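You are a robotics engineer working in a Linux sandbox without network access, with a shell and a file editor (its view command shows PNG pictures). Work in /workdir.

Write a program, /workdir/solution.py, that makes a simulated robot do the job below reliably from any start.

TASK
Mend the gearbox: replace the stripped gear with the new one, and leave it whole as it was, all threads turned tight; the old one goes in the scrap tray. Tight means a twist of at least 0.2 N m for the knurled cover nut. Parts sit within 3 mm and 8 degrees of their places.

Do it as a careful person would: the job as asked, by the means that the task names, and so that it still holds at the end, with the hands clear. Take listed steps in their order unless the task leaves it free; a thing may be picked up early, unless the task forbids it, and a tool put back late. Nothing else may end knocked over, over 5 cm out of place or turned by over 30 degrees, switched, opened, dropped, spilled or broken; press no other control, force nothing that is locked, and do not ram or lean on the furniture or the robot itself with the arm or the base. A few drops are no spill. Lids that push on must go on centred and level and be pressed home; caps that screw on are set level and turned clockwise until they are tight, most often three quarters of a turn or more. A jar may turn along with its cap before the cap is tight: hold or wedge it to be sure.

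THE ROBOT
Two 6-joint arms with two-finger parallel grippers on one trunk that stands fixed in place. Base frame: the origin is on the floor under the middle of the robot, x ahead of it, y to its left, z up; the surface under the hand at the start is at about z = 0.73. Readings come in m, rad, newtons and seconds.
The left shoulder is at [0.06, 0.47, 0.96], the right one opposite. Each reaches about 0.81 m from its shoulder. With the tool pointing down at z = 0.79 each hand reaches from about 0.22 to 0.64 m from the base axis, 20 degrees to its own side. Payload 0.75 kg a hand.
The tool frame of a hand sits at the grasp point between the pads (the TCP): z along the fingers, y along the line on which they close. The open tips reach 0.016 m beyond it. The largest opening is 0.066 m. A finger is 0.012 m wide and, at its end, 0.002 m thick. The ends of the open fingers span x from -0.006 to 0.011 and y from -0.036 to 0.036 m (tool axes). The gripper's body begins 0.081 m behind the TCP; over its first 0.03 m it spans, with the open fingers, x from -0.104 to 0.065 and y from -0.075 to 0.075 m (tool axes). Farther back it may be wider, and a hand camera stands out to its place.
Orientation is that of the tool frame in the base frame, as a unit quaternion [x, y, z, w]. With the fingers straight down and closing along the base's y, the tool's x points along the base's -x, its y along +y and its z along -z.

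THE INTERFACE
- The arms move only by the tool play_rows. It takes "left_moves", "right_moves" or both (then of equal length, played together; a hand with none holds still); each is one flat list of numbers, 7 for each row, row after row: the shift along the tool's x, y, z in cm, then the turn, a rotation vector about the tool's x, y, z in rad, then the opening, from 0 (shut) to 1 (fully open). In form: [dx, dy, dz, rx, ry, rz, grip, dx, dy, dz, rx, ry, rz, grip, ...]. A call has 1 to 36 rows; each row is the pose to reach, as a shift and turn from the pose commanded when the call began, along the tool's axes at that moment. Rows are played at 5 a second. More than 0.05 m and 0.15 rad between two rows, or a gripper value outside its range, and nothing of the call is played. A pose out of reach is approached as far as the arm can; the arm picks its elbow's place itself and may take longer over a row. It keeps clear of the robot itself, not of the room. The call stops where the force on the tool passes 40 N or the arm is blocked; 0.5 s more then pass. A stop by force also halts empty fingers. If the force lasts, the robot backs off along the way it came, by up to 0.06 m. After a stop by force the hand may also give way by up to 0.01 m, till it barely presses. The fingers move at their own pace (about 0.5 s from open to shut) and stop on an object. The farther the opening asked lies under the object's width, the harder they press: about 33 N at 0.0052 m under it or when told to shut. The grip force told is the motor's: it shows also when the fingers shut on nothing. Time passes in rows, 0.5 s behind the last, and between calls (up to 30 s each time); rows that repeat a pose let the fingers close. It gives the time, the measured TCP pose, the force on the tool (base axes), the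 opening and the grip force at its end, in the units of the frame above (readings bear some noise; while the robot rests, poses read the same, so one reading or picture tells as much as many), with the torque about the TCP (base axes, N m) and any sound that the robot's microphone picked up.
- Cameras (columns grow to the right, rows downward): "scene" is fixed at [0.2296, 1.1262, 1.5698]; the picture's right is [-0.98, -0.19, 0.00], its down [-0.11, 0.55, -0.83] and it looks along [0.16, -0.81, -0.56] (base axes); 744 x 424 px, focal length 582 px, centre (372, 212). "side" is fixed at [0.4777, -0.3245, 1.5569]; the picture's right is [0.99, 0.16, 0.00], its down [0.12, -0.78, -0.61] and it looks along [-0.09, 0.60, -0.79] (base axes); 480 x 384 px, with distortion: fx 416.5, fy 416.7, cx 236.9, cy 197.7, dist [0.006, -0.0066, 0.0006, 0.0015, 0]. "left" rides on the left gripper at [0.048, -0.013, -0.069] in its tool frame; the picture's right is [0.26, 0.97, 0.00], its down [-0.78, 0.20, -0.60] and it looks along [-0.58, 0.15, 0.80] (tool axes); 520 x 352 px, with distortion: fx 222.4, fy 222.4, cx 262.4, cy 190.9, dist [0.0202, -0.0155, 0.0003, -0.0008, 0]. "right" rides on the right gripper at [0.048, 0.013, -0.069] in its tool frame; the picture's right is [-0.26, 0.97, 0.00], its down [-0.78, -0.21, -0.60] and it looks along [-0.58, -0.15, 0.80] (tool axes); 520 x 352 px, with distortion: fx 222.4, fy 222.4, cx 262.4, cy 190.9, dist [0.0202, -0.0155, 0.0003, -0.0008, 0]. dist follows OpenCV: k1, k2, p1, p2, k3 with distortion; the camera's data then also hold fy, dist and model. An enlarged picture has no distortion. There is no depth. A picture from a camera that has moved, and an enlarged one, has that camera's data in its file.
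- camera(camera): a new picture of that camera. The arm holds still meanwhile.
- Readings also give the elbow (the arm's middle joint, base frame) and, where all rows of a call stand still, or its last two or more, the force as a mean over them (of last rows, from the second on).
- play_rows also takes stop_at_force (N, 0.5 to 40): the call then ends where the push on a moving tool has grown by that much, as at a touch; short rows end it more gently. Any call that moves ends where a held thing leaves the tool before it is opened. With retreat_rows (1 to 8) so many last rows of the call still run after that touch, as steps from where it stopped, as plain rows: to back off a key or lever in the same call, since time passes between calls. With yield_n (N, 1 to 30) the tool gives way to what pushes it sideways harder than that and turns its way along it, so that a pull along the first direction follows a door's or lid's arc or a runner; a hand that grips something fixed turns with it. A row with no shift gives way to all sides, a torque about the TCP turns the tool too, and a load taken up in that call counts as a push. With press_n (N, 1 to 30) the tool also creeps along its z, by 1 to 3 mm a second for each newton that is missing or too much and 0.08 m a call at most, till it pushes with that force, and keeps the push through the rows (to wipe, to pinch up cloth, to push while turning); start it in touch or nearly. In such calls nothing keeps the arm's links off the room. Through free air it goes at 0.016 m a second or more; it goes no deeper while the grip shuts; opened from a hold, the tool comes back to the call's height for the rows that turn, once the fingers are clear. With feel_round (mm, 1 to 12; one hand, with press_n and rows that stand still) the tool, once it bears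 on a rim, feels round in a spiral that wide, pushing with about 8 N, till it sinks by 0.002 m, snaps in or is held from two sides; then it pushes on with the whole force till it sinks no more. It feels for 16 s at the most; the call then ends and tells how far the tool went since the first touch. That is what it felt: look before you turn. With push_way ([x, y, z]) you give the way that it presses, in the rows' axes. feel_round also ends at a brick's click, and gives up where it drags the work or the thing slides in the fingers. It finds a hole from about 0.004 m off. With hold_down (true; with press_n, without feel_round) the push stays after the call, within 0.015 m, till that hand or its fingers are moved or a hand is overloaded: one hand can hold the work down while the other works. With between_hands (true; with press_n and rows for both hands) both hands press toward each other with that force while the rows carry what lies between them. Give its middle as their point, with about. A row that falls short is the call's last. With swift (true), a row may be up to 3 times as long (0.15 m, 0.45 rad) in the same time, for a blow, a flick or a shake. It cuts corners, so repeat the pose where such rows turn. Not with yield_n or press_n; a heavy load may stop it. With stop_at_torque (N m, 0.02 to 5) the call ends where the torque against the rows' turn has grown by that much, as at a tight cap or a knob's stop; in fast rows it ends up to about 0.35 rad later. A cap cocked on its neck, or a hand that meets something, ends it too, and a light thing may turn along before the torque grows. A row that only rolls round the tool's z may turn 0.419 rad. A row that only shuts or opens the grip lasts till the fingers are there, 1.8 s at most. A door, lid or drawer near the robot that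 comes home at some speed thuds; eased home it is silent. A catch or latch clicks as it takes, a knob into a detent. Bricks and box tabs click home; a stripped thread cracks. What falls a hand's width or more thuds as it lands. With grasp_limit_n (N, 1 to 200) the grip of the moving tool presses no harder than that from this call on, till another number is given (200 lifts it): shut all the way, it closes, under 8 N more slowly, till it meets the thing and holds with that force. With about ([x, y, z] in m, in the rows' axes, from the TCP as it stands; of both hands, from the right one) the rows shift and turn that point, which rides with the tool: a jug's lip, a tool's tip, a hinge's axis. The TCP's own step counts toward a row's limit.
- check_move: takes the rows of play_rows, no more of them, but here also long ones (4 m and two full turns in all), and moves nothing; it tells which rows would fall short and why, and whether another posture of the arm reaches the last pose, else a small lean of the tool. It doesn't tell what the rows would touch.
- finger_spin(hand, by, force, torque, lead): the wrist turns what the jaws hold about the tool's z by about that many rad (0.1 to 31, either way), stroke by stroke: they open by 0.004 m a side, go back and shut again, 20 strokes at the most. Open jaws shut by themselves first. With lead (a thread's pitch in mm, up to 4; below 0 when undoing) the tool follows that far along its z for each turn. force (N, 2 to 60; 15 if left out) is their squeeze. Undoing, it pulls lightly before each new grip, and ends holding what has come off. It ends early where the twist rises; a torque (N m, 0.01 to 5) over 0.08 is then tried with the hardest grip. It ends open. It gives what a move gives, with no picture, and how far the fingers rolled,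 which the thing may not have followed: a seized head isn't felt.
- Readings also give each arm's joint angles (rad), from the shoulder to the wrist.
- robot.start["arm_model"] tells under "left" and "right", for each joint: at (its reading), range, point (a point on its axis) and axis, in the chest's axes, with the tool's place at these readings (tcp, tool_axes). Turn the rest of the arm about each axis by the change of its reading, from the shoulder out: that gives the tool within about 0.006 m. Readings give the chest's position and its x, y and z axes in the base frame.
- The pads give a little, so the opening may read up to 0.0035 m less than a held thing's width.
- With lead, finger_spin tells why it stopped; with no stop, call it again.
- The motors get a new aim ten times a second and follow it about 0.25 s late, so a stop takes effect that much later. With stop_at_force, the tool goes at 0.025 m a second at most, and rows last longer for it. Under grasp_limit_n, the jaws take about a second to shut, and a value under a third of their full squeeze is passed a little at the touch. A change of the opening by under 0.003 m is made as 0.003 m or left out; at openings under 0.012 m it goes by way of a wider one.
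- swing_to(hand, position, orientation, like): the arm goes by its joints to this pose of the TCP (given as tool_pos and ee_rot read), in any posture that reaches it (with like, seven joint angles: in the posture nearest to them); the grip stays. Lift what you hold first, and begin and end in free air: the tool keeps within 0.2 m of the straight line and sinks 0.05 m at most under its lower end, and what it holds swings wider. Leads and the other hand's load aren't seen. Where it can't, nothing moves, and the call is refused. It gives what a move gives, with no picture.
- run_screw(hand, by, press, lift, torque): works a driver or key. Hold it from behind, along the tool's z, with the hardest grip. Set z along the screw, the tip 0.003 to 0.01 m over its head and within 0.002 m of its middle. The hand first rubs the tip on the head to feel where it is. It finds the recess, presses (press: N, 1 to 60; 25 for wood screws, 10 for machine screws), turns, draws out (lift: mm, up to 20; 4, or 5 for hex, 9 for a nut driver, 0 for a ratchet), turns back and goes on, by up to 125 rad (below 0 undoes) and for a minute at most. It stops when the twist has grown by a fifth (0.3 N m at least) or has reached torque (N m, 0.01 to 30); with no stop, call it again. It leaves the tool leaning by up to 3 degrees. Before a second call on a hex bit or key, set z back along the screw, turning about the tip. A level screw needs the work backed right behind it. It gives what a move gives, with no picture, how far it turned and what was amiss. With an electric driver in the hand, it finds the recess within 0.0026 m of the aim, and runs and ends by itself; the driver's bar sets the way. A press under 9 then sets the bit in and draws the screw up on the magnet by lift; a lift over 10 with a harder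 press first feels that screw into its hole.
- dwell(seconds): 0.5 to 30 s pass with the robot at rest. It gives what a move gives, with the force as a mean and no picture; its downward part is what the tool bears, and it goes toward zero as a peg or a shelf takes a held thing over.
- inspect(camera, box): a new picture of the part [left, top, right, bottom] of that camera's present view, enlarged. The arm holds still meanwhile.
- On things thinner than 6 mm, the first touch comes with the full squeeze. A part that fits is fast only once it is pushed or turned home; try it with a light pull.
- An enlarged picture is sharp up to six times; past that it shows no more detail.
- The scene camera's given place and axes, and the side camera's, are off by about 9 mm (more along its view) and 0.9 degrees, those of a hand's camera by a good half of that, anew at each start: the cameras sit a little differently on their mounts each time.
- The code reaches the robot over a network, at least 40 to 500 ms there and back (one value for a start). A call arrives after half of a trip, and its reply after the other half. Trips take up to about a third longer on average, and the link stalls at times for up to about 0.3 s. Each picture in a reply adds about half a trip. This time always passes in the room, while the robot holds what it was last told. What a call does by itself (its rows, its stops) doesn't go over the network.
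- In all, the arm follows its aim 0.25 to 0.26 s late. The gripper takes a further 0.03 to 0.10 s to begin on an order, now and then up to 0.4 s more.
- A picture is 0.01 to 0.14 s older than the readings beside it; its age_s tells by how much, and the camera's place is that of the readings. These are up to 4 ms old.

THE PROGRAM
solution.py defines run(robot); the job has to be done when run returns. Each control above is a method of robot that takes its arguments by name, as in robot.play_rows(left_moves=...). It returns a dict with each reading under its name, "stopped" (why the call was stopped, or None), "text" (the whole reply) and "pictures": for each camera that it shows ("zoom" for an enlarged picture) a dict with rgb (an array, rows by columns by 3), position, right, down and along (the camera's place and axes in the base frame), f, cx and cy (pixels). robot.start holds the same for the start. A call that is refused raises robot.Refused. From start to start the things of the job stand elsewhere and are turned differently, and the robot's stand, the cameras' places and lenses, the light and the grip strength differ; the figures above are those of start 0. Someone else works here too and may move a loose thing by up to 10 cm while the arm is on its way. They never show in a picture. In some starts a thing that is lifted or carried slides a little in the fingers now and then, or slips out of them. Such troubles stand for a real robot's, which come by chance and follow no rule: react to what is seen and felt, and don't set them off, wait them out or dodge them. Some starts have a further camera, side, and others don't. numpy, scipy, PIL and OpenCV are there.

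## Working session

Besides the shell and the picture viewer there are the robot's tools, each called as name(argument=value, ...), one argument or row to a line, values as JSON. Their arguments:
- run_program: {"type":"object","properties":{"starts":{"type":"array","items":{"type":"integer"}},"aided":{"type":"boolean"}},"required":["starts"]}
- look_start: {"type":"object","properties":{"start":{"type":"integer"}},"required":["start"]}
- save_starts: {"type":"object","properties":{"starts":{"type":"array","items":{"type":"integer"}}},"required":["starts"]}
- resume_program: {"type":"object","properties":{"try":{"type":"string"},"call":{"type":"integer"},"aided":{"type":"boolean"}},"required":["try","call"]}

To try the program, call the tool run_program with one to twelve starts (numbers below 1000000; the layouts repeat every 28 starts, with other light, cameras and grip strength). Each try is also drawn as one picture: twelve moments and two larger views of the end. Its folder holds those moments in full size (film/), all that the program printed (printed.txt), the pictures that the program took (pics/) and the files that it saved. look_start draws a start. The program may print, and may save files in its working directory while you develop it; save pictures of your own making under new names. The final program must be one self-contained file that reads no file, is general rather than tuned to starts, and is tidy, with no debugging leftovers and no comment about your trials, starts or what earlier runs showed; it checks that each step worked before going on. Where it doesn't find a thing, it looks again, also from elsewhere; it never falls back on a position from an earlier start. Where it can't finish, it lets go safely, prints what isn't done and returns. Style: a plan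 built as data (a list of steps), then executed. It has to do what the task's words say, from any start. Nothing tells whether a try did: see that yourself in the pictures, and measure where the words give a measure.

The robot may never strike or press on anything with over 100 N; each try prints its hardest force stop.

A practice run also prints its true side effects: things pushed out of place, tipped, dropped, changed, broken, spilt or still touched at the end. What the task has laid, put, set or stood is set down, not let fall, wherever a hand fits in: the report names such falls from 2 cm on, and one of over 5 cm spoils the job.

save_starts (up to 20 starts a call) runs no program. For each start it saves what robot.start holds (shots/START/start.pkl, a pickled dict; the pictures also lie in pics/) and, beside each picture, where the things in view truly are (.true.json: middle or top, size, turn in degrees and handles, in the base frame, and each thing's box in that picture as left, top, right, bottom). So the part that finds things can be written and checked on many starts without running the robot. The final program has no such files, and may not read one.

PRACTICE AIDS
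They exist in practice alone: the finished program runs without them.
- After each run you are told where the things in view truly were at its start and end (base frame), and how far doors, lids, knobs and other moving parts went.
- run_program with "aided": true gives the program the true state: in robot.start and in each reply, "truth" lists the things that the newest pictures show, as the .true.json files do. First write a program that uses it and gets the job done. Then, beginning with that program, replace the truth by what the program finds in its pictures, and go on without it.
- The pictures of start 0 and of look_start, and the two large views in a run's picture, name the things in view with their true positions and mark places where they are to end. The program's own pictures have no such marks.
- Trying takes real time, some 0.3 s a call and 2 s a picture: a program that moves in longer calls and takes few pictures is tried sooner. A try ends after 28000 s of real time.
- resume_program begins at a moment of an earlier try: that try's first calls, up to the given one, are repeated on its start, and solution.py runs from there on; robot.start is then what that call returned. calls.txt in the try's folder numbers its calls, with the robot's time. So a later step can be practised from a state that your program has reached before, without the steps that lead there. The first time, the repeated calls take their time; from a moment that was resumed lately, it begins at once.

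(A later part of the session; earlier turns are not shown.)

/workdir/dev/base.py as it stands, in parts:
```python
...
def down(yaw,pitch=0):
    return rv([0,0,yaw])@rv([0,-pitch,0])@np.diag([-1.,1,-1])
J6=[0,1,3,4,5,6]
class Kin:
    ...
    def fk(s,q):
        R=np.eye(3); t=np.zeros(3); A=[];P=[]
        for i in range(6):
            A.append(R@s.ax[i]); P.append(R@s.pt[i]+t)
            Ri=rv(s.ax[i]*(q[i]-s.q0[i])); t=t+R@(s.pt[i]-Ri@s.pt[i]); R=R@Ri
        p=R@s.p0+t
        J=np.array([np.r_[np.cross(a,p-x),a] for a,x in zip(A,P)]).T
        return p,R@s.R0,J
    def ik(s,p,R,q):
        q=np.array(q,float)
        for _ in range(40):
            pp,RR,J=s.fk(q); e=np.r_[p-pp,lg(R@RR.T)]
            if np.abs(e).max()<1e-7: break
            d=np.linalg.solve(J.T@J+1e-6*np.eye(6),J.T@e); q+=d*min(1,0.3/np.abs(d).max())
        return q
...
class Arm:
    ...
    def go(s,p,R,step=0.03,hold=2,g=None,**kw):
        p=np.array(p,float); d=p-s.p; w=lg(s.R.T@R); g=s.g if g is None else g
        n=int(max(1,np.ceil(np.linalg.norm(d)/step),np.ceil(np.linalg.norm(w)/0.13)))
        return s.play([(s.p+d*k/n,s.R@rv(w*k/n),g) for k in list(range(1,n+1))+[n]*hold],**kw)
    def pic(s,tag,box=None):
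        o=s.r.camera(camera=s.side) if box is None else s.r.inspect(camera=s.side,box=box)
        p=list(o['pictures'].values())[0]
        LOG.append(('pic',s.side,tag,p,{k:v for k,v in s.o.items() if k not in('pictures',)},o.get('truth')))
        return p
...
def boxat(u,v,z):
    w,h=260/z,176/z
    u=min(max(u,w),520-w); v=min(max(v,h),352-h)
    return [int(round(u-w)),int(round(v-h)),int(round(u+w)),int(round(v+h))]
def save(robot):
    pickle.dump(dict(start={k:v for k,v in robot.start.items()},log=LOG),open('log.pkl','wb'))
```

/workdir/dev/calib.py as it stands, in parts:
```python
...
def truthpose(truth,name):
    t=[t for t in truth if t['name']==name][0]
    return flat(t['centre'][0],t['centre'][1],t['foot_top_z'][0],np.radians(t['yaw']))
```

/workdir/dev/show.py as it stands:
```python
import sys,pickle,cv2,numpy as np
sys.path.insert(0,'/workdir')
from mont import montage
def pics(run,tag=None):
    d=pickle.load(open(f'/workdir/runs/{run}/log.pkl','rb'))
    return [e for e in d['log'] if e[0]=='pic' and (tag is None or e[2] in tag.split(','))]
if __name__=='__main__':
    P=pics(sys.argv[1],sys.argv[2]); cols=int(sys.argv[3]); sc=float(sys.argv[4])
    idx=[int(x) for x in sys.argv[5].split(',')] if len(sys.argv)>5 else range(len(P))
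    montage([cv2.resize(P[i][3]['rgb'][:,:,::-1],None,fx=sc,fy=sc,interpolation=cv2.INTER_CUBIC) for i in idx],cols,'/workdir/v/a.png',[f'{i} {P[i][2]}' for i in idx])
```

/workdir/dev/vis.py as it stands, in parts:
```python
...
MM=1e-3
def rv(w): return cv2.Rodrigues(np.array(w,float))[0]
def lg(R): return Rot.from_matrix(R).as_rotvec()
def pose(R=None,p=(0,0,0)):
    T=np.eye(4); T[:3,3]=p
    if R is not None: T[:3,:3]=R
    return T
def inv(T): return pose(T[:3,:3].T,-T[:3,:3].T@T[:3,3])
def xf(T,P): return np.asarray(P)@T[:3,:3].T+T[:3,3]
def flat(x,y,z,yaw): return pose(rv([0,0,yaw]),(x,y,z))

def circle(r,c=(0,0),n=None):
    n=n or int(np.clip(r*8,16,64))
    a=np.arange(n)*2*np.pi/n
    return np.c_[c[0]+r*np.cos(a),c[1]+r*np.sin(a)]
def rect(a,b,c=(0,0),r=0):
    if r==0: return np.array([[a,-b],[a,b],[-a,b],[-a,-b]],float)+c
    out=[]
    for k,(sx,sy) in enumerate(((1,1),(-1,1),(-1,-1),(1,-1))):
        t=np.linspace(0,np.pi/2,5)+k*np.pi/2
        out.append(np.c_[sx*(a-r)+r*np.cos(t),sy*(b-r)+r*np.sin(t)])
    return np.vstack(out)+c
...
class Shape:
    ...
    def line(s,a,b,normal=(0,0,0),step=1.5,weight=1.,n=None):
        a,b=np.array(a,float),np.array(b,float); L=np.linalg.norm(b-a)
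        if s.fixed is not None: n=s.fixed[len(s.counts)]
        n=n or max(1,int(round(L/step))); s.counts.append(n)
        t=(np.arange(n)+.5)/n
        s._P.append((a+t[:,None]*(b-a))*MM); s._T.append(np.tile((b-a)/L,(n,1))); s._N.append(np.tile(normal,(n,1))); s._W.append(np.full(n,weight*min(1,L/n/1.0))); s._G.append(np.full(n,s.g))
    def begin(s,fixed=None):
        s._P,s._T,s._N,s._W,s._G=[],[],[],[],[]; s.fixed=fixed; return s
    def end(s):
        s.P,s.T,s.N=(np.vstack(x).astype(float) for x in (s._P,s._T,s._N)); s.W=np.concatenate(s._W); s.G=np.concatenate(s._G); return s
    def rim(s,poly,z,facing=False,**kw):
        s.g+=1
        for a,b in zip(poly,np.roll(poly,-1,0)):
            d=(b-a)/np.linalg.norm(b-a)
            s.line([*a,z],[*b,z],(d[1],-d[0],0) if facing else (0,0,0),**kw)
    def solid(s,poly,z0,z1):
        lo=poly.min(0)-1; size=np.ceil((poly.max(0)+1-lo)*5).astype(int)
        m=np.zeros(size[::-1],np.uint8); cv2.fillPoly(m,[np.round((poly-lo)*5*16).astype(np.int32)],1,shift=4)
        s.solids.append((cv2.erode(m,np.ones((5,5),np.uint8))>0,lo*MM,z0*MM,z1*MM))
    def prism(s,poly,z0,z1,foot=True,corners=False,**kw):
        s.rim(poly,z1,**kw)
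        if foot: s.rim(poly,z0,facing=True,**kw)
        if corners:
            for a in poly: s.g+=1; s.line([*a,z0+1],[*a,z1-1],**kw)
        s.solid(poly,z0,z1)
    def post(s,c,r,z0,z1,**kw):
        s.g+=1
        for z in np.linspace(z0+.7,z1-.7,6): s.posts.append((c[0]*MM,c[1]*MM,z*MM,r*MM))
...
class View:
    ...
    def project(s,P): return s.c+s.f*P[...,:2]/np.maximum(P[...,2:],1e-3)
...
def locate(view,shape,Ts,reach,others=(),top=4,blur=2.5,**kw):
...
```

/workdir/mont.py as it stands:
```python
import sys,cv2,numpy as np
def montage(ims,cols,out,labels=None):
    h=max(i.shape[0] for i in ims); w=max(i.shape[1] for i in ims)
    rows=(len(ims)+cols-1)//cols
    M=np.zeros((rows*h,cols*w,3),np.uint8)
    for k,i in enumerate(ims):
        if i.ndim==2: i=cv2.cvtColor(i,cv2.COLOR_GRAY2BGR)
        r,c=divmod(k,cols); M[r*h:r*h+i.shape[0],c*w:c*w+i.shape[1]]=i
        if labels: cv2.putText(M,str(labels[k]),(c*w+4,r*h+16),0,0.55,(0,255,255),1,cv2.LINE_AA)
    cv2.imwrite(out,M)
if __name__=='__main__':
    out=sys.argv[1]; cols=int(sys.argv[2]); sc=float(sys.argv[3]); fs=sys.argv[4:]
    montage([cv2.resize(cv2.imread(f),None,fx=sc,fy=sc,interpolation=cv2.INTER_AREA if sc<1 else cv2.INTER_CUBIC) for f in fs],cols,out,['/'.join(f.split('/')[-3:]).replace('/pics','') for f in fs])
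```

View /workdir/v/a.png

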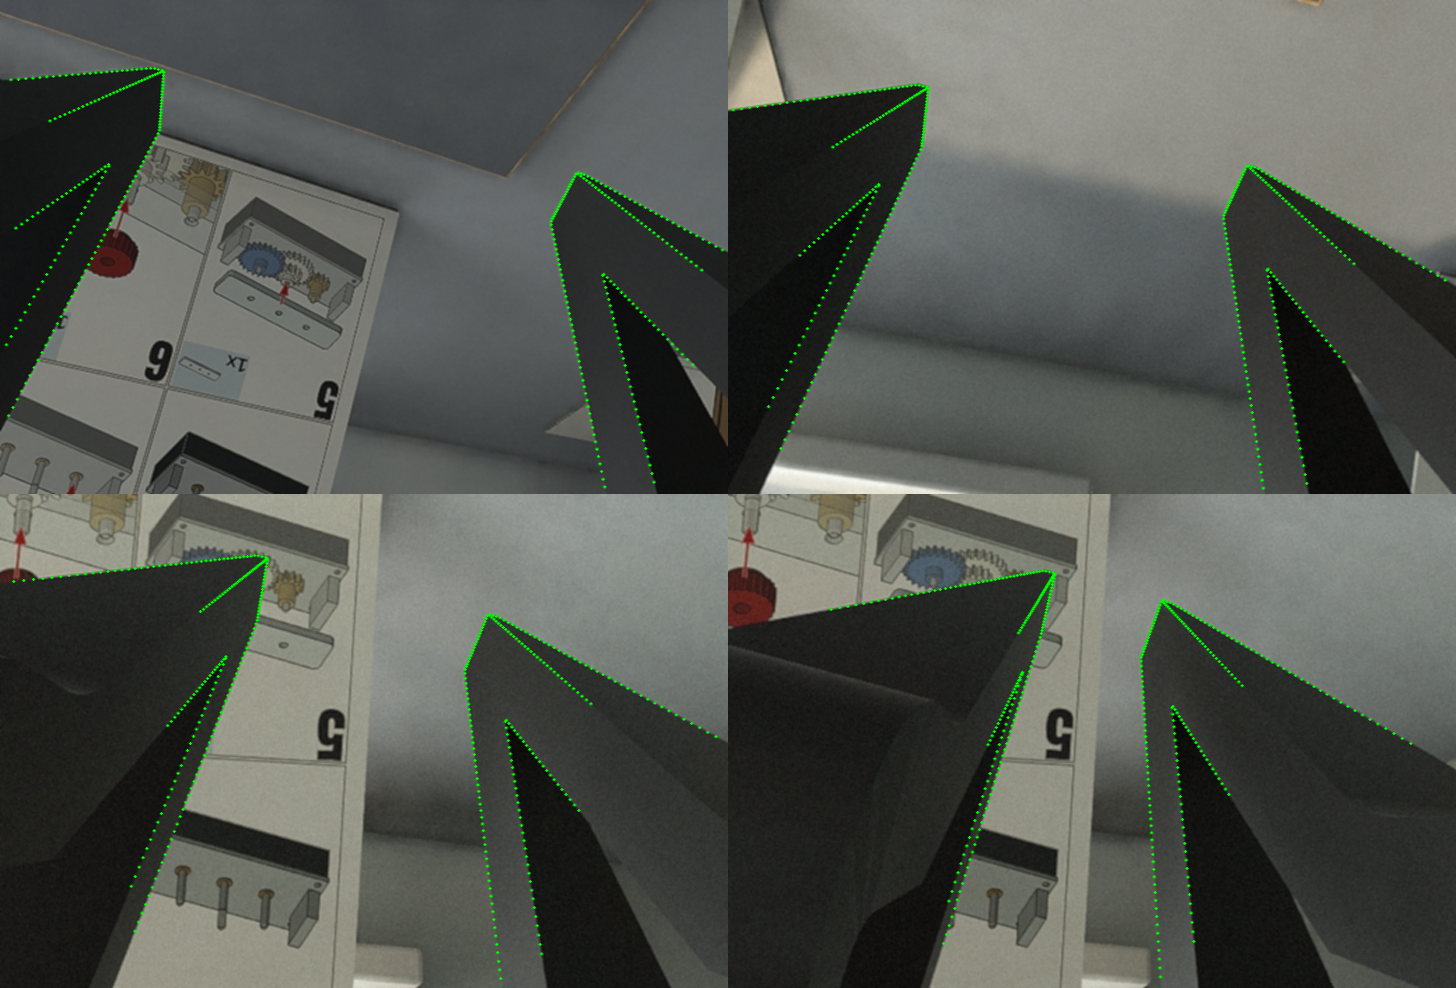

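```bash
cd /workdir/dev; cat > models.py <<'E'
from vis import *
def fingers(gap):
    s=Shape().begin()
    for k in(-1,1):
        Y=lambda x,y,z:np.array([x,k*(gap/MM/2+y),z])
        A,B,A2,C=Y(8.1,0.06,16.45),Y(-1.7,-0.06,16.1),Y(8.1,1.63,16.45),Y(1.9,1.85,-1.4)
        ext=lambda a,b,t:a+(b-a)*t
        s.line(A,B,step=.5); s.line(A,A2,step=.5)
        s.line(B,ext(B,Y(-13.2,3.15,-15.85),1.4),step=1); s.line(A2,ext(A2,Y(14.6,16.02,-15.85),1.2),step=1)
        s.line(A,Y(14.3,3.55,-15.85),step=1,weight=.3)
        s.line(C,ext(C,Y(-3.25,3.29,-15.85),2),step=1,weight=.5); s.line(C,ext(C,Y(4.65,3.39,-15.85),1.5),step=1,weight=.5)
    return s.end()
HULLS=[[(8.1,0,16.5),(-1.7,0,16.1),(8.1,1.6,16.5),(-1.7,1.6,16.1),(19,6,-40),(19,27,-40),(-25,6.5,-50),(-25,30,-50)],
       [(19,5.5,-40),(19,30,-40),(25,7,-46),(25,33,-46),(29,7,-52),(29,35,-52),(29,7.5,-59),(29,37,-59),(22,8,-62),(22,37,-62),(-20,7,-52),(-20,33,-52)]]
def block(view,Tt,gap,margin=7):
    m=np.zeros((view.h,view.w),np.uint8)
    for k in(-1,1):
        for h in HULLS:
            P=(np.array(h)*MM+[0,gap/2,0])*[1,k,1]
            cv2.fillConvexPoly(m,cv2.convexHull(np.clip(view.project(xf(Tt,P)),-3e3,3e3).astype(np.int32)),1)
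    view.blocked=cv2.dilate(m,np.ones((margin,margin),np.uint8))>0
def house0():
    s=Shape().begin()
    s.prism(rect(76,35),33,36,foot=False)
    for i in(-1,1):
        s.prism(rect(4.4,20,(i*69.6,0)),36,64,corners=True)
        s.rim(circle(3.6,(i*36.1,0),20),72)
    s.rim(circle(7,(-36.1,0),24),63); s.post((-36.1,0),7,48,63)
    s.rim(rect(74.1,19,r=5),72); s.rim(rect(74.1,19,r=5),64,facing=True)
    s.prism(circle(12.7,n=48),75,87,foot=False); s.rim(circle(3.3,n=20),87)
    s.solid(circle(24,(36,0)),46,54); s.solid(circle(24),37,45)
    return s.end()
E
cat > e3.py <<'E'
def run(robot):
    s=robot.start
    T={t['name']:t for t in s['truth']}
    L=Arm(robot,'left'); Rr=Arm(robot,'right')
    Rr.go([0.3,-0.3,1.0],down(0))
    H=np.array(T['gearbox housing']['centre']); yaw=np.radians(T['gearbox housing']['yaw']+90)
    L.go([0.45,0.35,0.95],down(0,0.3))
    for g in (0.4,1):
        L.go(L.p,L.R,g=g,hold=4); L.pic('fingerz',boxat(262,190,2))
    c=np.array([H[0],H[1],0.875]); B=boxat(262,135,1.5)
    rng=np.random.default_rng(1)
    L.go(c+[0,0,.03],down(yaw)); L.pic('H',B)
    for dy in (0,0.5,1.0,1.5,1.0,0.5,0,-0.5,-1,-0.5,0):
        L.go(c,down(yaw+dy)); L.pic('roll',B)
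    for d in ((1,0,0),(0,1,0),(0,0,1)):
        for a in (12,0,-12,0):
            L.go(c+np.array(d)*a*1e-3,down(yaw)); L.pic('lin',B)
    for d in ((1,0,0),(0,1,0)):
        for a in (.12,0,-.12,0):
            L.go(c,rv(np.array(d)*a)@down(yaw)); L.pic('rot',B)
    q0=L.k.ik(c,down(yaw),L.q)
    for k in range(24):
        dq=rng.choice([-1,1],6)*0.022
        p,R,_=L.k.fk(q0+dq); L.go(p,R,hold=1)
        if k%2: L.pic('rnd',B)
    save(robot)
E
cd ..; cat dev/base.py dev/e3.py > solution.py
```

```text
(no output)
```

run_program(
  starts=[0,9,22,6],
  aided=true,
)

```text
start 0: the program ran to its end; ended at 134 s after 106 calls; force stops 0; side effects: none; picture: runs/006_start0/film.png
truly, at the start (base frame, m): gearbox housing middle [0.387, 0.246, 0.783], turned -117.0 degrees; gear cover middle [0.387, 0.246, 0.81], turned -117.0 degrees; motor pinion middle [0.403, 0.278, 0.792], turned -117.0 degrees; new gear middle [0.4, 0.11, 0.755], turned -79.0 degrees; output gear middle [0.371, 0.214, 0.792], turned -117.0 degrees; knurled cover nut middle [0.387, 0.246, 0.821], turned -117.0 degrees; stripped gear middle [0.387, 0.246, 0.792], turned -117.0 degrees; scrap top [0.433, -0.005, 0.746], turned 132.0 degrees; scrap tray middle [0.433, -0.005, 0.753], turned 132.0 degrees; grey project board middle [0.439, 0.17, 0.736], turned -93.0 degrees; servo horn pack middle [0.47, 0.62, 0.738], turned -12.0 degrees
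truly, at the end (base frame, m): gearbox housing middle [0.387, 0.246, 0.783], turned -117.0 degrees; gear cover middle [0.387, 0.246, 0.81], turned -117.0 degrees; motor pinion middle [0.403, 0.278, 0.792], turned -117.0 degrees; new gear middle [0.4, 0.11, 0.755], turned -79.0 degrees; output gear middle [0.371, 0.214, 0.792], turned -117.0 degrees; knurled cover nut middle [0.387, 0.246, 0.821], turned -117.0 degrees; stripped gear middle [0.387, 0.246, 0.792], turned -117.0 degrees; scrap top [0.433, -0.005, 0.746], turned 132.0 degrees; grey project board middle [0.439, 0.17, 0.736], turned -93.0 degrees; scrap tray middle [0.433, -0.005, 0.753], turned 132.0 degrees; gearbox leaflet middle [0.749, 0.215, 0.863], turned -95.0 degrees; servo horn pack middle [0.47, 0.62, 0.738], turned -12.0 degrees
truly, parts that move: brown mailer right inner wall turns from 90 (shut) to 0 (open) degrees: 0 at the start, 0 to 0 on the way, 0 at the end

start 9: the program ran to its end; ended at 83 s after 106 calls; force stops 0; side effects: none; picture: runs/006_start9/film.png
truly, at the start (base frame, m): gearbox housing middle [0.382, 0.111, 0.783], turned -44.0 degrees; gear cover middle [0.382, 0.111, 0.81], turned -44.0 degrees; motor pinion middle [0.356, 0.136, 0.792], turned -44.0 degrees; new gear middle [0.365, -0.045, 0.755], turned 47.0 degrees; output gear middle [0.408, 0.086, 0.792], turned -44.0 degrees; knurled cover nut middle [0.382, 0.111, 0.821], turned -44.0 degrees; stripped gear middle [0.382, 0.111, 0.792], turned -44.0 degrees; scrap top [0.431, -0.168, 0.746], turned -90.0 degrees; scrap tray middle [0.431, -0.168, 0.753], turned -90.0 degrees; grey project board middle [0.423, 0.082, 0.736], turned -90.0 degrees
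truly, at the end (base frame, m): gearbox housing middle [0.382, 0.111, 0.783], turned -44.0 degrees; gear cover middle [0.382, 0.111, 0.81], turned -44.0 degrees; motor pinion middle [0.356, 0.136, 0.792], turned -44.0 degrees; new gear middle [0.365, -0.045, 0.755], turned 47.0 degrees; output gear middle [0.408, 0.086, 0.792], turned -44.0 degrees; knurled cover nut middle [0.382, 0.111, 0.821], turned -44.0 degrees; stripped gear middle [0.382, 0.111, 0.792], turned -44.0 degrees; scrap top [0.431, -0.168, 0.746], turned -90.0 degrees; grey project board middle [0.423, 0.082, 0.736], turned -90.0 degrees; scrap tray middle [0.431, -0.168, 0.753], turned -90.0 degrees; gearbox leaflet middle [0.802, 0.028, 0.863], turned -99.0 degrees
truly, parts that move: brown mailer right inner wall turns from 90 (shut) to 0 (open) degrees: 0 at the start, 0 to 0 on the way, 0 at the end; brown mailer right wall top turns from 90 (shut) to 0 (open) degrees: 0 at the start, 0 to 0 on the way, 0 at the end; brown mailer right outer wall turns from 90 (shut) to 0 (open) degrees: -0 at the start, -0 to -0 on the way, -0 at the end

start 22: the program ran to its end; ended at 86 s after 106 calls; force stops 0; side effects: none; picture: runs/006_start22/film.png
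truly, at the start (base frame, m): gearbox housing middle [0.402, 0.206, 0.783], turned -89.0 degrees; gear cover middle [0.402, 0.206, 0.81], turned -89.0 degrees; motor pinion middle [0.401, 0.242, 0.792], turned -89.0 degrees; new gear middle [0.382, 0.05, 0.755], turned 79.0 degrees; output gear middle [0.403, 0.17, 0.792], turned -89.0 degrees; knurled cover nut middle [0.402, 0.206, 0.821], turned -89.0 degrees; stripped gear middle [0.402, 0.206, 0.792], turned -89.0 degrees; scrap top [0.33, -0.125, 0.746], turned -92.0 degrees; grey project board middle [0.327, 0.125, 0.736], turned -92.0 degrees; scrap tray middle [0.33, -0.125, 0.753], turned -92.0 degrees; servo horn pack middle [0.37, 0.62, 0.738], turned -12.0 degrees; gearbox leaflet middle [0.676, 0.183, 0.863], turned -81.0 degrees
truly, at the end (base frame, m): gearbox housing middle [0.402, 0.206, 0.783], turned -89.0 degrees; gear cover middle [0.402, 0.206, 0.81], turned -89.0 degrees; motor pinion middle [0.401, 0.242, 0.792], turned -89.0 degrees; new gear middle [0.382, 0.05, 0.755], turned 79.0 degrees; output gear middle [0.403, 0.17, 0.792], turned -89.0 degrees; knurled cover nut middle [0.402, 0.206, 0.821], turned -89.0 degrees; stripped gear middle [0.402, 0.206, 0.792], turned -89.0 degrees; scrap top [0.33, -0.125, 0.746], turned -92.0 degrees; grey project board middle [0.327, 0.125, 0.736], turned -92.0 degrees; gearbox leaflet middle [0.676, 0.183, 0.863], turned -81.0 degrees; scrap tray middle [0.33, -0.125, 0.753], turned -92.0 degrees; servo horn pack middle [0.37, 0.62, 0.738], turned -12.0 degrees; yellow plug middle [0.476, -0.616, 0.735], turned 90.0 degrees

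start 6: the program ran to its end; ended at 95 s after 106 calls; force stops 0; side effects: none; picture: runs/006_start6/film.png
truly, at the start (base frame, m): gearbox housing middle [0.425, 0.091, 0.783], turned -70.0 degrees; gear cover middle [0.425, 0.091, 0.81], turned -70.0 degrees; motor pinion middle [0.413, 0.125, 0.792], turned -70.0 degrees; new gear middle [0.332, -0.033, 0.755], turned -90.0 degrees; output gear middle [0.438, 0.058, 0.792], turned -70.0 degrees; knurled cover nut middle [0.425, 0.091, 0.821], turned -70.0 degrees; stripped gear middle [0.425, 0.091, 0.792], turned -70.0 degrees; scrap top [0.388, -0.137, 0.746], turned -90.0 degrees; scrap tray middle [0.388, -0.137, 0.753], turned -90.0 degrees; grey project board middle [0.376, 0.113, 0.736], turned -90.0 degrees
truly, at the end (base frame, m): gearbox housing middle [0.425, 0.091, 0.783], turned -70.0 degrees; gear cover middle [0.425, 0.091, 0.81], turned -70.0 degrees; motor pinion middle [0.413, 0.125, 0.792], turned -70.0 degrees; new gear middle [0.332, -0.033, 0.755], turned -90.0 degrees; output gear middle [0.438, 0.058, 0.792], turned -70.0 degrees; knurled cover nut middle [0.425, 0.091, 0.821], turned -70.0 degrees; stripped gear middle [0.425, 0.091, 0.792], turned -70.0 degrees; scrap top [0.388, -0.137, 0.746], turned -90.0 degrees; grey project board middle [0.376, 0.113, 0.736], turned -90.0 degrees; scrap tray middle [0.388, -0.137, 0.753], turned -90.0 degrees; gearbox leaflet middle [0.727, 0.06, 0.863], turned -98.0 degrees
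truly, parts that move: brown mailer right inner wall turns from 90 (shut) to 0 (open) degrees: 0 at the start, 0 to 0 on the way, 0 at the end
```

```bash
cd /workdir/dev; cat > an3.py <<'E'
from calib import *
from models import *
import pickle,base
def toolpose(o,side): return pose(Rot.from_quat(o[side+'_ee_rot']).as_matrix(),o[side+'_tool_pos'])
H=house0(); OUT={}
for run in sys.argv[1:]:
    d=pickle.load(open(f'../runs/{run}/log.pkl','rb')); K=base.Kin(d['start'],'left')
    E=pics(run,'fingerz'); R=[]
    for e in E:
        v=View(e[3]); T0=inv(v.T)@toolpose(e[4],'left')
        T,q=locate(v,fingers(e[4]['left_grip_width']),[pose(p=(0,0,z))@T0 for z in np.arange(-.014,.015,.002)],50,reaches=(8,6,4,3,2,2),sig=(.01,.01))
        D=inv(T0)@T; print('fing',round(q,2),D[:3,3]*1000,np.degrees(lg(D[:3,:3])))
    Tt=T; Tg=T0
    C=np.eye(4); first=True; rows=[]
    for e in d['log']:
        if e[0]=='move' and e[1]=='left': cmd=e[2][-1]
        if e[0]!='pic' or e[2]=='fingerz': continue
        v=View(e[3]); block(v,Tt,0.066); Th=truthpose(e[5],'gearbox housing'); read=v.T@Tg
        T=Tt@inv(C)@inv(read)@Th
        if first: T,q=locate(v,H,[T@flat(0,0,z,np.radians(a)) for a in (-6,-3,0,3,6) for z in (-.012,-.008,-.004,0,.004,.008,.012)],60,reaches=(10,10,8,8,6,6,4,3,2,2))
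        else: T,q=locate(v,H,[T],15,reaches=(6,6,4,3,2,2))
        first=False
        true=Th@inv(T)@Tt; C=inv(read)@true
        qm=np.array(e[4]['left_joint angles'])[base.J6]; qr=K.ik(read[:3,3],read[:3,:3],qm); qt=K.ik(true[:3,3],true[:3,:3],qm); qc=K.ik(cmd[0],cmd[1],qm)
        rows.append((e[2],read,true,qr,qt,qc))
        if run==sys.argv[1] or len(rows)<13: print(e[2],round(q,2),'dp',np.round((true-read)[:3,3]*1000,1),'dr',np.round(np.degrees(lg(true[:3,:3]@read[:3,:3].T)),2),'dq',np.round((qt-qr)*1000).astype(int),'lag',np.round((qc-qr)*1000).astype(int))
    OUT[run]=rows
pickle.dump(OUT,open('an3.pkl','wb'))
E
python3 an3.py 006_start0 006_start9 006_start22 006_start6
```

```text
fing 0.97 [-0.3312 -0.4175  2.3681] [-0.1485 -0.199   0.1066]
fing 0.96 [-0.373  -0.4859  2.5679] [-0.0886 -0.1461  0.1148]
H 0.81 dp [0.8 3.2 1.3] dr [1.58 0.96 2.4 ] dq [ -1  12 -23 -14  40  46] lag [ 3 -1  0  7 -4 -5]
roll 0.79 dp [0.6 3.1 1.1] dr [1.54 1.04 2.34] dq [ -1  12 -22 -13  41  46] lag [ 4  3  8  7 -9 -4]
roll 0.83 dp [1.3 3.  1.2] dr [1.36 1.11 2.34] dq [ -4  13 -25  -9  41  41] lag [ 2  3  4  5 -3  4]
roll 0.84 dp [1.8 3.1 1.2] dr [1.3  1.02 2.37] dq [ -5  13 -25  -9  39  41] lag [ 0  3  2  6 -2  2]
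roll 0.84 dp [2.  3.4 1. ] dr [1.17 0.88 2.38] dq [ -6  12 -22  -9  35  40] lag [-1  3  1  7 -2 -2]
roll 0.84 dp [1.8 2.9 1.2] dr [1.32 1.01 2.39] dq [ -4  13 -25 -10  39  42] lag [ 0  3 -1  6  0 -8]
roll 0.83 dp [1.3 3.  1.3] dr [1.34 1.1  2.35] dq [ -4  13 -24  -9  41  41] lag [ 1  1  1  5 -1 -5]
roll 0.79 dp [0.7 3.2 1.3] dr [1.53 1.04 2.31] dq [ -2  12 -23 -13  42  45] lag [ 2 -1  3  4 -2 -2]
roll 0.78 dp [0.2 3.4 1.4] dr [1.67 0.98 2.36] dq [ -1  10 -21 -16  42  48] lag [ 3 -3  6  3 -5 -3]
roll 0.84 dp [0.1 4.  1.6] dr [1.88 0.8  2.45] dq [  1   9 -19 -21  41  54] lag [ 2 -5 10  3 -7 -4]
roll 0.77 dp [0.1 3.3 1.5] dr [1.68 0.94 2.35] dq [  0  10 -20 -16  41  49] lag [ 3 -4  8  3 -7  8]
roll 0.78 dp [0.5 3.2 1.3] dr [1.53 1.03 2.31] dq [ -2  11 -22 -13  41  45] lag [ 2 -3  6  3 -7  7]
lin 0.82 dp [0.5 2.9 1.2] dr [1.54 0.95 2.36] dq [  0  11 -22 -14  40  47] lag [ 0  0 -2  3 -7  2]
lin 0.79 dp [0.5 3.3 1.3] dr [1.53 0.98 2.33] dq [ -2  10 -21 -13  40  45] lag [  4 -20   8   4  -5   5]
lin 0.84 dp [0.5 3.6 1.3] dr [1.49 0.87 2.32] dq [ -3   9 -18 -13  37  45] lag [  6 -21  12   4  -9   5]
lin 0.78 dp [0.5 3.3 1.2] dr [1.55 1.04 2.3 ] dq [ -2  11 -22 -13  41  45] lag [ 0  4 -3  3 -2  0]
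lin 0.82 dp [0.5 3.  1.2] dr [1.58 0.96 2.34] dq [  0  11 -21 -15  40  48] lag [  1 -14   8   4  -5   0]
lin 0.84 dp [0.5 3.  1.3] dr [1.54 1.   2.32] dq [ -1  11 -22 -13  41  46] lag [  5   5 -11   4   5   5]
lin 0.81 dp [0.7 3.2 1.1] dr [1.48 0.95 2.31] dq [ -2  11 -21 -12  39  44] lag [ 3  7 -9  4  3  2]
lin 0.82 dp [0.5 2.9 1.2] dr [1.57 0.96 2.31] dq [ -1  11 -22 -14  40  46] lag [ -1 -13   2   4  -3  -2]
lin 0.77 dp [1.  3.2 1.4] dr [1.62 1.   2.32] dq [ -2  13 -24 -13  42  45] lag [ -1 -16 -11   4   4  -1]
lin 0.8 dp [0.7 3.2 1.2] dr [1.56 1.05 2.32] dq [ -2  12 -23 -13  42  45] lag [ 1  3  6  4 -6  1]
lin 0.82 dp [0.2 3.3 1.2] dr [1.45 0.96 2.29] dq [ -1   9 -19 -13  38  45] lag [ 2  4  7  4 -5  1]
lin 0.84 dp [0.8 3.2 1.1] dr [1.57 0.94 2.32] dq [ -2  12 -22 -14  39  46] lag [  1 -15  -6   4   0   1]
rot 0.81 dp [1.1 3.1 1.7] dr [1.57 0.45 2.45] dq [ -1  11 -21 -13  38  45] lag [ 4  5 -5  7  2 -1]
rot 0.79 dp [0.7 3.2 1.1] dr [1.54 0.89 2.32] dq [ -2  11 -20 -13  38  45] lag [ -3 -21   9  10  -8  -8]
rot 0.84 dp [-0.3  2.7  0.8] dr [1.45 1.44 2.12] dq [ -1  10 -21 -15  41  48] lag [ -2 -20   9   8  -6  -5]
rot 0.82 dp [0.4 3.4 1.2] dr [1.53 1.01 2.32] dq [ -2  11 -21 -13  40  45] lag [ 2  3 -7  2  4  3]
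rot 0.8 dp [0.7 3.1 1.8] dr [1.9  1.01 2.24] dq [ -1  12 -24 -16  42  49] lag [-3 -1  1  7 -4 -5]
rot 0.75 dp [0.4 3.3 1.1] dr [1.53 0.95 2.3 ] dq [ -2  10 -20 -13  39  45] lag [  2 -26  15   0 -12   5]
rot 0.83 dp [0.5 3.4 0.8] dr [1.11 0.83 2.38] dq [ -3   8 -16 -10  35  41] lag [  4 -22  11   0  -7   7]
rot 0.79 dp [0.6 3.2 1.2] dr [1.55 1.03 2.33] dq [ -2  11 -22 -13  41  45] lag [ 0  2 -2  5  0  1]
rnd 0.77 dp [0.7 3.4 1.5] dr [1.56 0.85 2.34] dq [ -2  10 -21 -13  40  45] lag [ 4 -3  1  0 -2  2]
rnd 0.82 dp [0.5 3.  1.3] dr [1.67 0.99 2.29] dq [ -1  12 -22 -15  41  48] lag [ -1 -24  13   6  -5  -1]
rnd 0.82 dp [0.4 3.  1.4] dr [1.53 0.96 2.36] dq [  0  11 -22 -14  41  47] lag [  2 -19   9   2  -8  -1]
rnd 0.84 dp [0.4 2.9 0.7] dr [1.42 0.96 2.44] dq [  0  11 -21 -14  38  48] lag [  2 -17  -5   5  -3   1]
rnd 0.84 dp [0.9 3.3 1.2] dr [1.45 0.9  2.32] dq [ -2  11 -21 -12  39  44] lag [  3 -19   5   3  -4  -4]
rnd 0.82 dp [0.6 3.1 1.1] dr [1.57 0.99 2.32] dq [ -1  11 -21 -14  39  46] lag [-1 -3  4  8 -5 -3]
rnd 0.8 dp [0.4 3.  0.9] dr [1.48 0.98 2.32] dq [ -1  11 -20 -13  37  46] lag [  1 -21  -2   8  -3  -1]
rnd 0.85 dp [0.6 3.4 1.6] dr [1.56 0.84 2.26] dq [ -3   9 -19 -13  38  44] lag [-2  0  6 10  5 -7]
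rnd 0.83 dp [0.7 3.5 1.5] dr [1.58 0.72 2.32] dq [ -2   9 -19 -14  37  45] lag [ 1  5  5  6  2 -5]
rnd 0.83 dp [0.6 3.6 1.3] dr [1.56 0.95 2.27] dq [ -3   9 -19 -13  39  45] lag [ 3  1 12  8 -8 -4]
rnd 0.77 dp [0.5 2.8 1.4] dr [1.67 1.08 2.3 ] dq [  0  12 -24 -14  43  48] lag [  1   8 -10   6  -3   1]
rnd 0.83 dp [0.4 3.4 1.3] dr [1.49 0.84 2.3 ] dq [ -2   9 -19 -13  38  44] lag [ 5  3  5  4 -1  1]
fing 0.95 [ 2.2923 -0.6074 -2.052 ] [-0.1669  0.4119  0.6662]
fing 0.94 [ 2.3222 -0.5175 -2.4683] [-0.1626  0.4365  0.6801]
H 0.79 dp [0.8 2.4 1.6] dr [-0.67  1.31 -1.37] dq [-15  -1  -4  26  12 -46] lag [-4  1  3  4 -8 -5]
roll 0.82 dp [0.8 2.8 1.3] dr [-0.78  1.36 -1.25] dq [-16  -3   0  29   9 -48] lag [ -4   3  11   4 -12  -6]
roll 0.74 dp [1.1 3.6 1.6] dr [-0.74  1.26 -1.23] dq [-17  -5   3  27   8 -48] lag [ -5  -2  16   2 -14  -4]
roll 0.82 dp [0.8 4.5 2.1] dr [-0.88  1.01 -1.28] dq [-17 -11  12  25   0 -49] lag [ -6  -7  22   0 -14  -5]
roll 0.78 dp [0.2 5.2 2.2] dr [-0.91  0.94 -1.31] dq [-17 -15  18  24  -3 -49] lag [ -1 -10  28  -8 -19  79]
roll 0.82 dp [0.9 4.2 2.1] dr [-0.9   1.01 -1.29] dq [-17 -10  10  25   1 -49] lag [  0  -7  20  -9 -14  69]
roll 0.75 dp [1.1 3.4 1.4] dr [-0.77  1.21 -1.25] dq [-16  -4   3  26   7 -48] lag [  1  -4  14 -10 -15  76]
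roll 0.8 dp [1.2 2.5 1.6] dr [-0.82  1.43 -1.25] dq [-17  -1  -4  30  12 -49] lag [  2  -1   7  -9 -11  71]
roll 0.83 dp [0.5 1.6 1.5] dr [-0.65  1.46 -1.21] dq [-14   2  -8  28  16 -45] lag [  4   0   4 -11  -6  82]
roll 0.76 dp [-0.3  0.9  1.7] dr [-0.42  1.51 -1.26] dq [-11   4 -12  26  22 -42] lag [  7   0   3 -11  -3  85]
roll 0.84 dp [0.5 1.5 1.5] dr [-0.6   1.45 -1.23] dq [-13   2  -9  27  17 -45] lag [ 5  0  4 -8 -6 78]
roll 0.8 dp [1.1 2.5 1.5] dr [-0.81  1.41 -1.24] dq [-17  -1  -3  30  11 -49] lag [ 3 -2  7 -6 -6 80]
fing 0.91 [ 5.7886  0.5541 -1.1095] [0.1773 0.2759 0.1457]
fing 0.89 [ 5.9229  1.0056 -0.6886] [0.2317 0.3538 0.2177]
H 0.75 dp [ 2.2 -0.9  0.7] dr [ 3.14 -3.09 -1.3 ] dq [ 34   2  -3 -84  -5  46] lag [ -3   4 -19   7  11   1]
roll 0.75 dp [ 1.7 -1.5  0.6] dr [ 3.02 -2.97 -1.61] dq [ 34   2  -3 -84  -5  46] lag [-3  5 -3  7  4  1]
roll 0.76 dp [ 0.8 -2.   0.2] dr [ 2.93 -3.16 -1.67] dq [ 37  -1   3 -85 -11  48] lag [-1  0 -1  4 -3 -1]
roll 0.78 dp [ 0.6 -3.2  0.3] dr [ 3.11 -3.05 -1.53] dq [ 40   3  -3 -86  -5  54] lag [ 2  0 -1  4 -2  5]
roll 0.77 dp [ 0.4 -4.1  0.3] dr [ 3.11 -3.16 -1.64] dq [ 42   3  -3 -87  -6  55] lag [ 4  1 -3  4 -1  7]
roll 0.77 dp [ 0.6 -3.1  0.2] dr [ 3.1  -3.04 -1.53] dq [ 40   2  -3 -85  -6  53] lag [ 4 -1  0  3 -6 -2]
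roll 0.75 dp [ 0.8 -1.8  0.2] dr [ 2.97 -3.17 -1.64] dq [ 37  -1   3 -85 -11  49] lag [ 1 -1  1  3 -7 -5]
roll 0.74 dp [ 1.8 -1.2  0.7] dr [ 3.06 -2.94 -1.63] dq [ 34   2  -3 -84  -3  45] lag [-1 -1 -1  3 -5 -6]
roll 0.75 dp [ 2.8 -1.2  1. ] dr [ 3.12 -2.8  -1.64] dq [ 32   5  -9 -82   2  42] lag [-3  2 -4  3 -4 -6]
roll 0.76 dp [ 4.  -2.4  0.7] dr [ 3.47 -3.01 -1.52] dq [ 36  11 -18 -90   6  51] lag [ -2   6 -10   3  -1  -7]
roll 0.75 dp [ 3.1 -1.4  0.8] dr [ 3.18 -2.78 -1.64] dq [ 32   7 -12 -83   4  42] lag [-3  2 -4  3 -4 -1]
roll 0.75 dp [ 1.9 -1.5  0.6] dr [ 3.07 -2.95 -1.64] dq [ 34   2  -4 -84  -3  45] lag [-1  0  0  3 -4  5]
fing 0.97 [ 1.2384  2.5839 -3.7441] [ 0.398  -0.0342  0.4388]
fing 0.92 [ 1.3148  2.6454 -3.7077] [0.3508 0.0102 0.3213]
H 0.78 dp [-0.3 -4.6  0.6] dr [ 0.26 -1.94 -2.85] dq [ 17  -5   7 -28 -23 -27] lag [  0   6 -13   4   6   6]
roll 0.77 dp [-0.9 -4.9  0.6] dr [ 0.33 -2.22 -2.98] dq [ 20  -7  11 -33 -27 -24] lag [-1  0 11  4 -7  5]
roll 0.77 dp [-0.7 -5.7  0.2] dr [ 0.19 -2.18 -2.96] dq [ 20  -5   8 -31 -28 -23] lag [ 1 -2  2  1 -1  2]
roll 0.82 dp [-0.5 -6.8  0.8] dr [ 0.32 -2.17 -2.94] dq [ 21  -1  -1 -32 -21 -21] lag [ 2  0 -3  2  2  5]
roll 0.81 dp [ 0.5 -6.9  0.9] dr [ 0.22 -2.24 -3.  ] dq [ 20   1  -4 -32 -21 -23] lag [ 1  3 -9  3  2  1]
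roll 0.82 dp [-0.1 -6.7  0.7] dr [ 0.29 -2.17 -2.97] dq [ 21   0  -1 -32 -21 -22] lag [ 1  0 -1  3 -4 -8]
roll 0.77 dp [-0.9 -5.5  0.5] dr [ 0.23 -2.16 -2.93] dq [ 20  -6   9 -31 -27 -23] lag [ 1 -4  5  3 -7 -3]
roll 0.78 dp [-0.8 -5.   0.6] dr [ 0.34 -2.2  -2.98] dq [ 20  -6  10 -33 -26 -23] lag [-1 -5  7  3 -7 -4]
roll 0.79 dp [-0.7 -4.5  0.7] dr [ 0.49 -2.22 -2.97] dq [ 20  -6  10 -35 -24 -22] lag [-1 -6  8  3 -8 -6]
roll 0.84 dp [ 0.1 -4.   0.9] dr [ 0.69 -2.16 -2.89] dq [ 19  -3   3 -37 -17 -22] lag [-3 -6  3  3 -3 -6]
roll 0.79 dp [-0.6 -4.3  0.9] dr [ 0.49 -2.22 -2.97] dq [ 19  -7  10 -35 -24 -23] lag [-2 -7  7  2 -5  2]
roll 0.77 dp [-1.2 -4.9  0.6] dr [ 0.4  -2.24 -3.01] dq [ 21  -7  12 -35 -27 -22] lag [ 0 -7  6  4 -9  1]
```

```bash
cd /workdir/dev; cat > an4.py <<'E'
import pickle,base,json,glob,numpy as np
from base import *
for run in ('006_start0','006_start22','006_start6'):
    d=pickle.load(open(f'../runs/{run}/log.pkl','rb')); K=Kin(d['start'],'left'); Q=[];Lg=[];res=[]
    for e in d['log']:
        if e[0]=='move' and e[1]=='left':
            o=e[3]; qm=np.array(o['left_joint angles'])[J6]; p,R,J=K.fk(qm); res.append(np.r_[(o['left_tool_pos']-p)*1000,lg(Rot.from_quat(o['left_ee_rot']).as_matrix()@R.T)*1000])
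            q=qm+np.linalg.pinv(J[:3])@(o['left_tool_pos']-p); Q.append(q); Lg.append(K.ik(e[2][-1][0],e[2][-1][1],qm)-q)
    Q=np.array(Q);Lg=np.array(Lg)[1:]*1000;D=np.diff(Q,axis=0)*1000
    print(run,'fk resid mean',np.mean(res,0),'sd',np.std(res,0))
    for j in range(6):
        a,b=Lg[-45:][D[-45:,j]>5,j],Lg[-45:][D[-45:,j]<-5,j]
        print('  j',j,'up %.1f±%.1f  down %.1f±%.1f'%(a.mean(),a.std(),b.mean(),b.std()))
for s in range(28):
    T={}
    for f in glob.glob(f'../shots/{s}/pics/*.true.json'):
        for t in json.load(open(f))['things']: T[t['name']]=t
    f=lambda n:'%.3f/%.3f'%tuple(np.hypot(T[n]['centre'][0]-.06,T[n]['centre'][1]-y) for y in(.47,-.47)) if n in T else '-'
    print(s,'nut',f('gear cover'),'out',f('output gear'),'new',f('new gear'),'tray',f('scrap tray'))
E
python3 an4.py; cd ..; python3 mont.py v/a.png 2 1 shots/12/pics/000_scene.png shots/12/pics/000_side.png  shots/26/pics/000_scene.png shots/16/pics/000_scene.png
```

```text
006_start0 fk resid mean [-0.0214  0.1018 -0.016   0.4104 -0.1745  0.2703] sd [0.2883 0.2642 0.2939 1.0783 1.1732 1.2669]
  j 0 up 3.1±2.1  down -1.0±1.8
  j 1 up 3.6±2.8  down -19.8±2.6
  j 2 up 7.9±3.2  down -5.2±4.2
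  j 3 up 8.0±1.7  down 2.7±2.7
  j 4 up 0.2±3.6  down -6.4±3.4
  j 5 up 3.5±3.0  down -1.1±3.5
006_start22 fk resid mean [-0.0133  0.1017 -0.0035 -0.0885 -0.2455  0.2191] sd [0.2755 0.2772 0.3089 0.9961 1.2147 1.0726]
  j 0 up 1.4±2.0  down -0.5±2.1
  j 1 up 2.6±2.1  down -24.7±2.2
  j 2 up 11.1±3.4  down -5.0±4.6
  j 3 up 6.7±2.5  down 0.5±2.3
  j 4 up -0.1±4.6  down -6.9±3.2
  j 5 up 4.0±4.3  down -2.9±2.9
006_start6 fk resid mean [-0.0086  0.0093 -0.1794  0.3262  0.1116  0.1917] sd [0.2622 0.2727 0.3336 1.188  1.0935 1.2044]
  j 0 up 0.2±1.8  down 1.5±1.8
  j 1 up 2.8±1.7  down -27.5±2.6
  j 2 up 10.4±5.0  down -1.0±3.9
  j 3 up 4.3±2.7  down -0.5±2.6
  j 4 up -2.7±4.0  down -8.3±3.7
  j 5 up 2.8±3.6  down -2.8±3.9
0 nut 0.396/0.787 out 0.403/0.751 new 0.495/0.672 tray 0.604/0.596
1 nut 0.421/0.667 out 0.434/0.631 new 0.461/0.768 tray 0.597/0.509
2 nut 0.479/0.706 out 0.501/0.673 new 0.359/0.697 tray 0.654/0.460
3 nut 0.540/0.669 out 0.566/0.641 new 0.683/0.630 tray 0.810/0.623
4 nut 0.418/0.732 out 0.452/0.711 new 0.564/0.618 tray 0.662/0.477
5 nut 0.409/0.663 out 0.435/0.629 new 0.641/0.405 tray 0.612/0.554
6 nut 0.526/0.669 out 0.559/0.649 new 0.572/0.515 tray 0.690/0.467
7 nut 0.489/0.695 out 0.501/0.660 new 0.648/0.623 tray 0.730/0.536
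8 nut 0.541/0.547 out 0.574/0.517 new 0.694/0.501 tray 0.795/0.393
9 nut 0.482/0.664 out 0.518/0.656 new 0.599/0.523 tray 0.738/0.478
10 nut 0.478/0.708 out 0.480/0.672 new 0.557/0.510 tray 0.647/0.435
11 nut 0.441/0.678 out 0.445/0.644 new 0.542/0.563 tray 0.677/0.420
12 nut 0.353/0.761 out 0.379/0.729 new 0.491/0.587 tray -
13 nut 0.572/0.689 out 0.572/0.654 new 0.672/0.604 tray 0.750/0.504
14 nut 0.458/0.642 out 0.492/0.621 new 0.537/0.701 tray 0.674/0.455
15 nut 0.386/0.869 out 0.422/0.861 new 0.581/0.672 tray 0.643/0.576
16 nut 0.602/0.511 out 0.610/0.477 new 0.777/0.459 tray 0.862/0.383
17 nut 0.542/0.683 out 0.552/0.647 new 0.592/0.518 tray 0.711/0.482
18 nut 0.414/0.821 out 0.409/0.785 new 0.566/0.657 tray 0.523/0.587
19 nut 0.393/0.775 out 0.404/0.739 new 0.548/0.601 tray 0.645/0.478
20 nut 0.463/0.649 out 0.471/0.615 new 0.599/0.570 tray 0.708/0.513
21 nut 0.454/0.680 out 0.478/0.645 new 0.610/0.503 tray 0.781/0.391
22 nut 0.432/0.758 out 0.456/0.726 new 0.529/0.612 tray 0.653/0.438
23 nut 0.385/0.726 out 0.409/0.693 new 0.587/0.591 tray 0.681/0.452
24 nut 0.505/0.640 out 0.515/0.604 new 0.594/0.492 tray 0.766/0.385
25 nut 0.406/0.700 out 0.407/0.668 new 0.575/0.487 tray 0.701/0.398
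26 nut 0.567/0.583 out 0.591/0.550 new 0.727/0.557 tray 0.668/0.663
27 nut 0.524/0.665 out 0.530/0.629 new 0.668/0.533 tray 0.777/0.478
```

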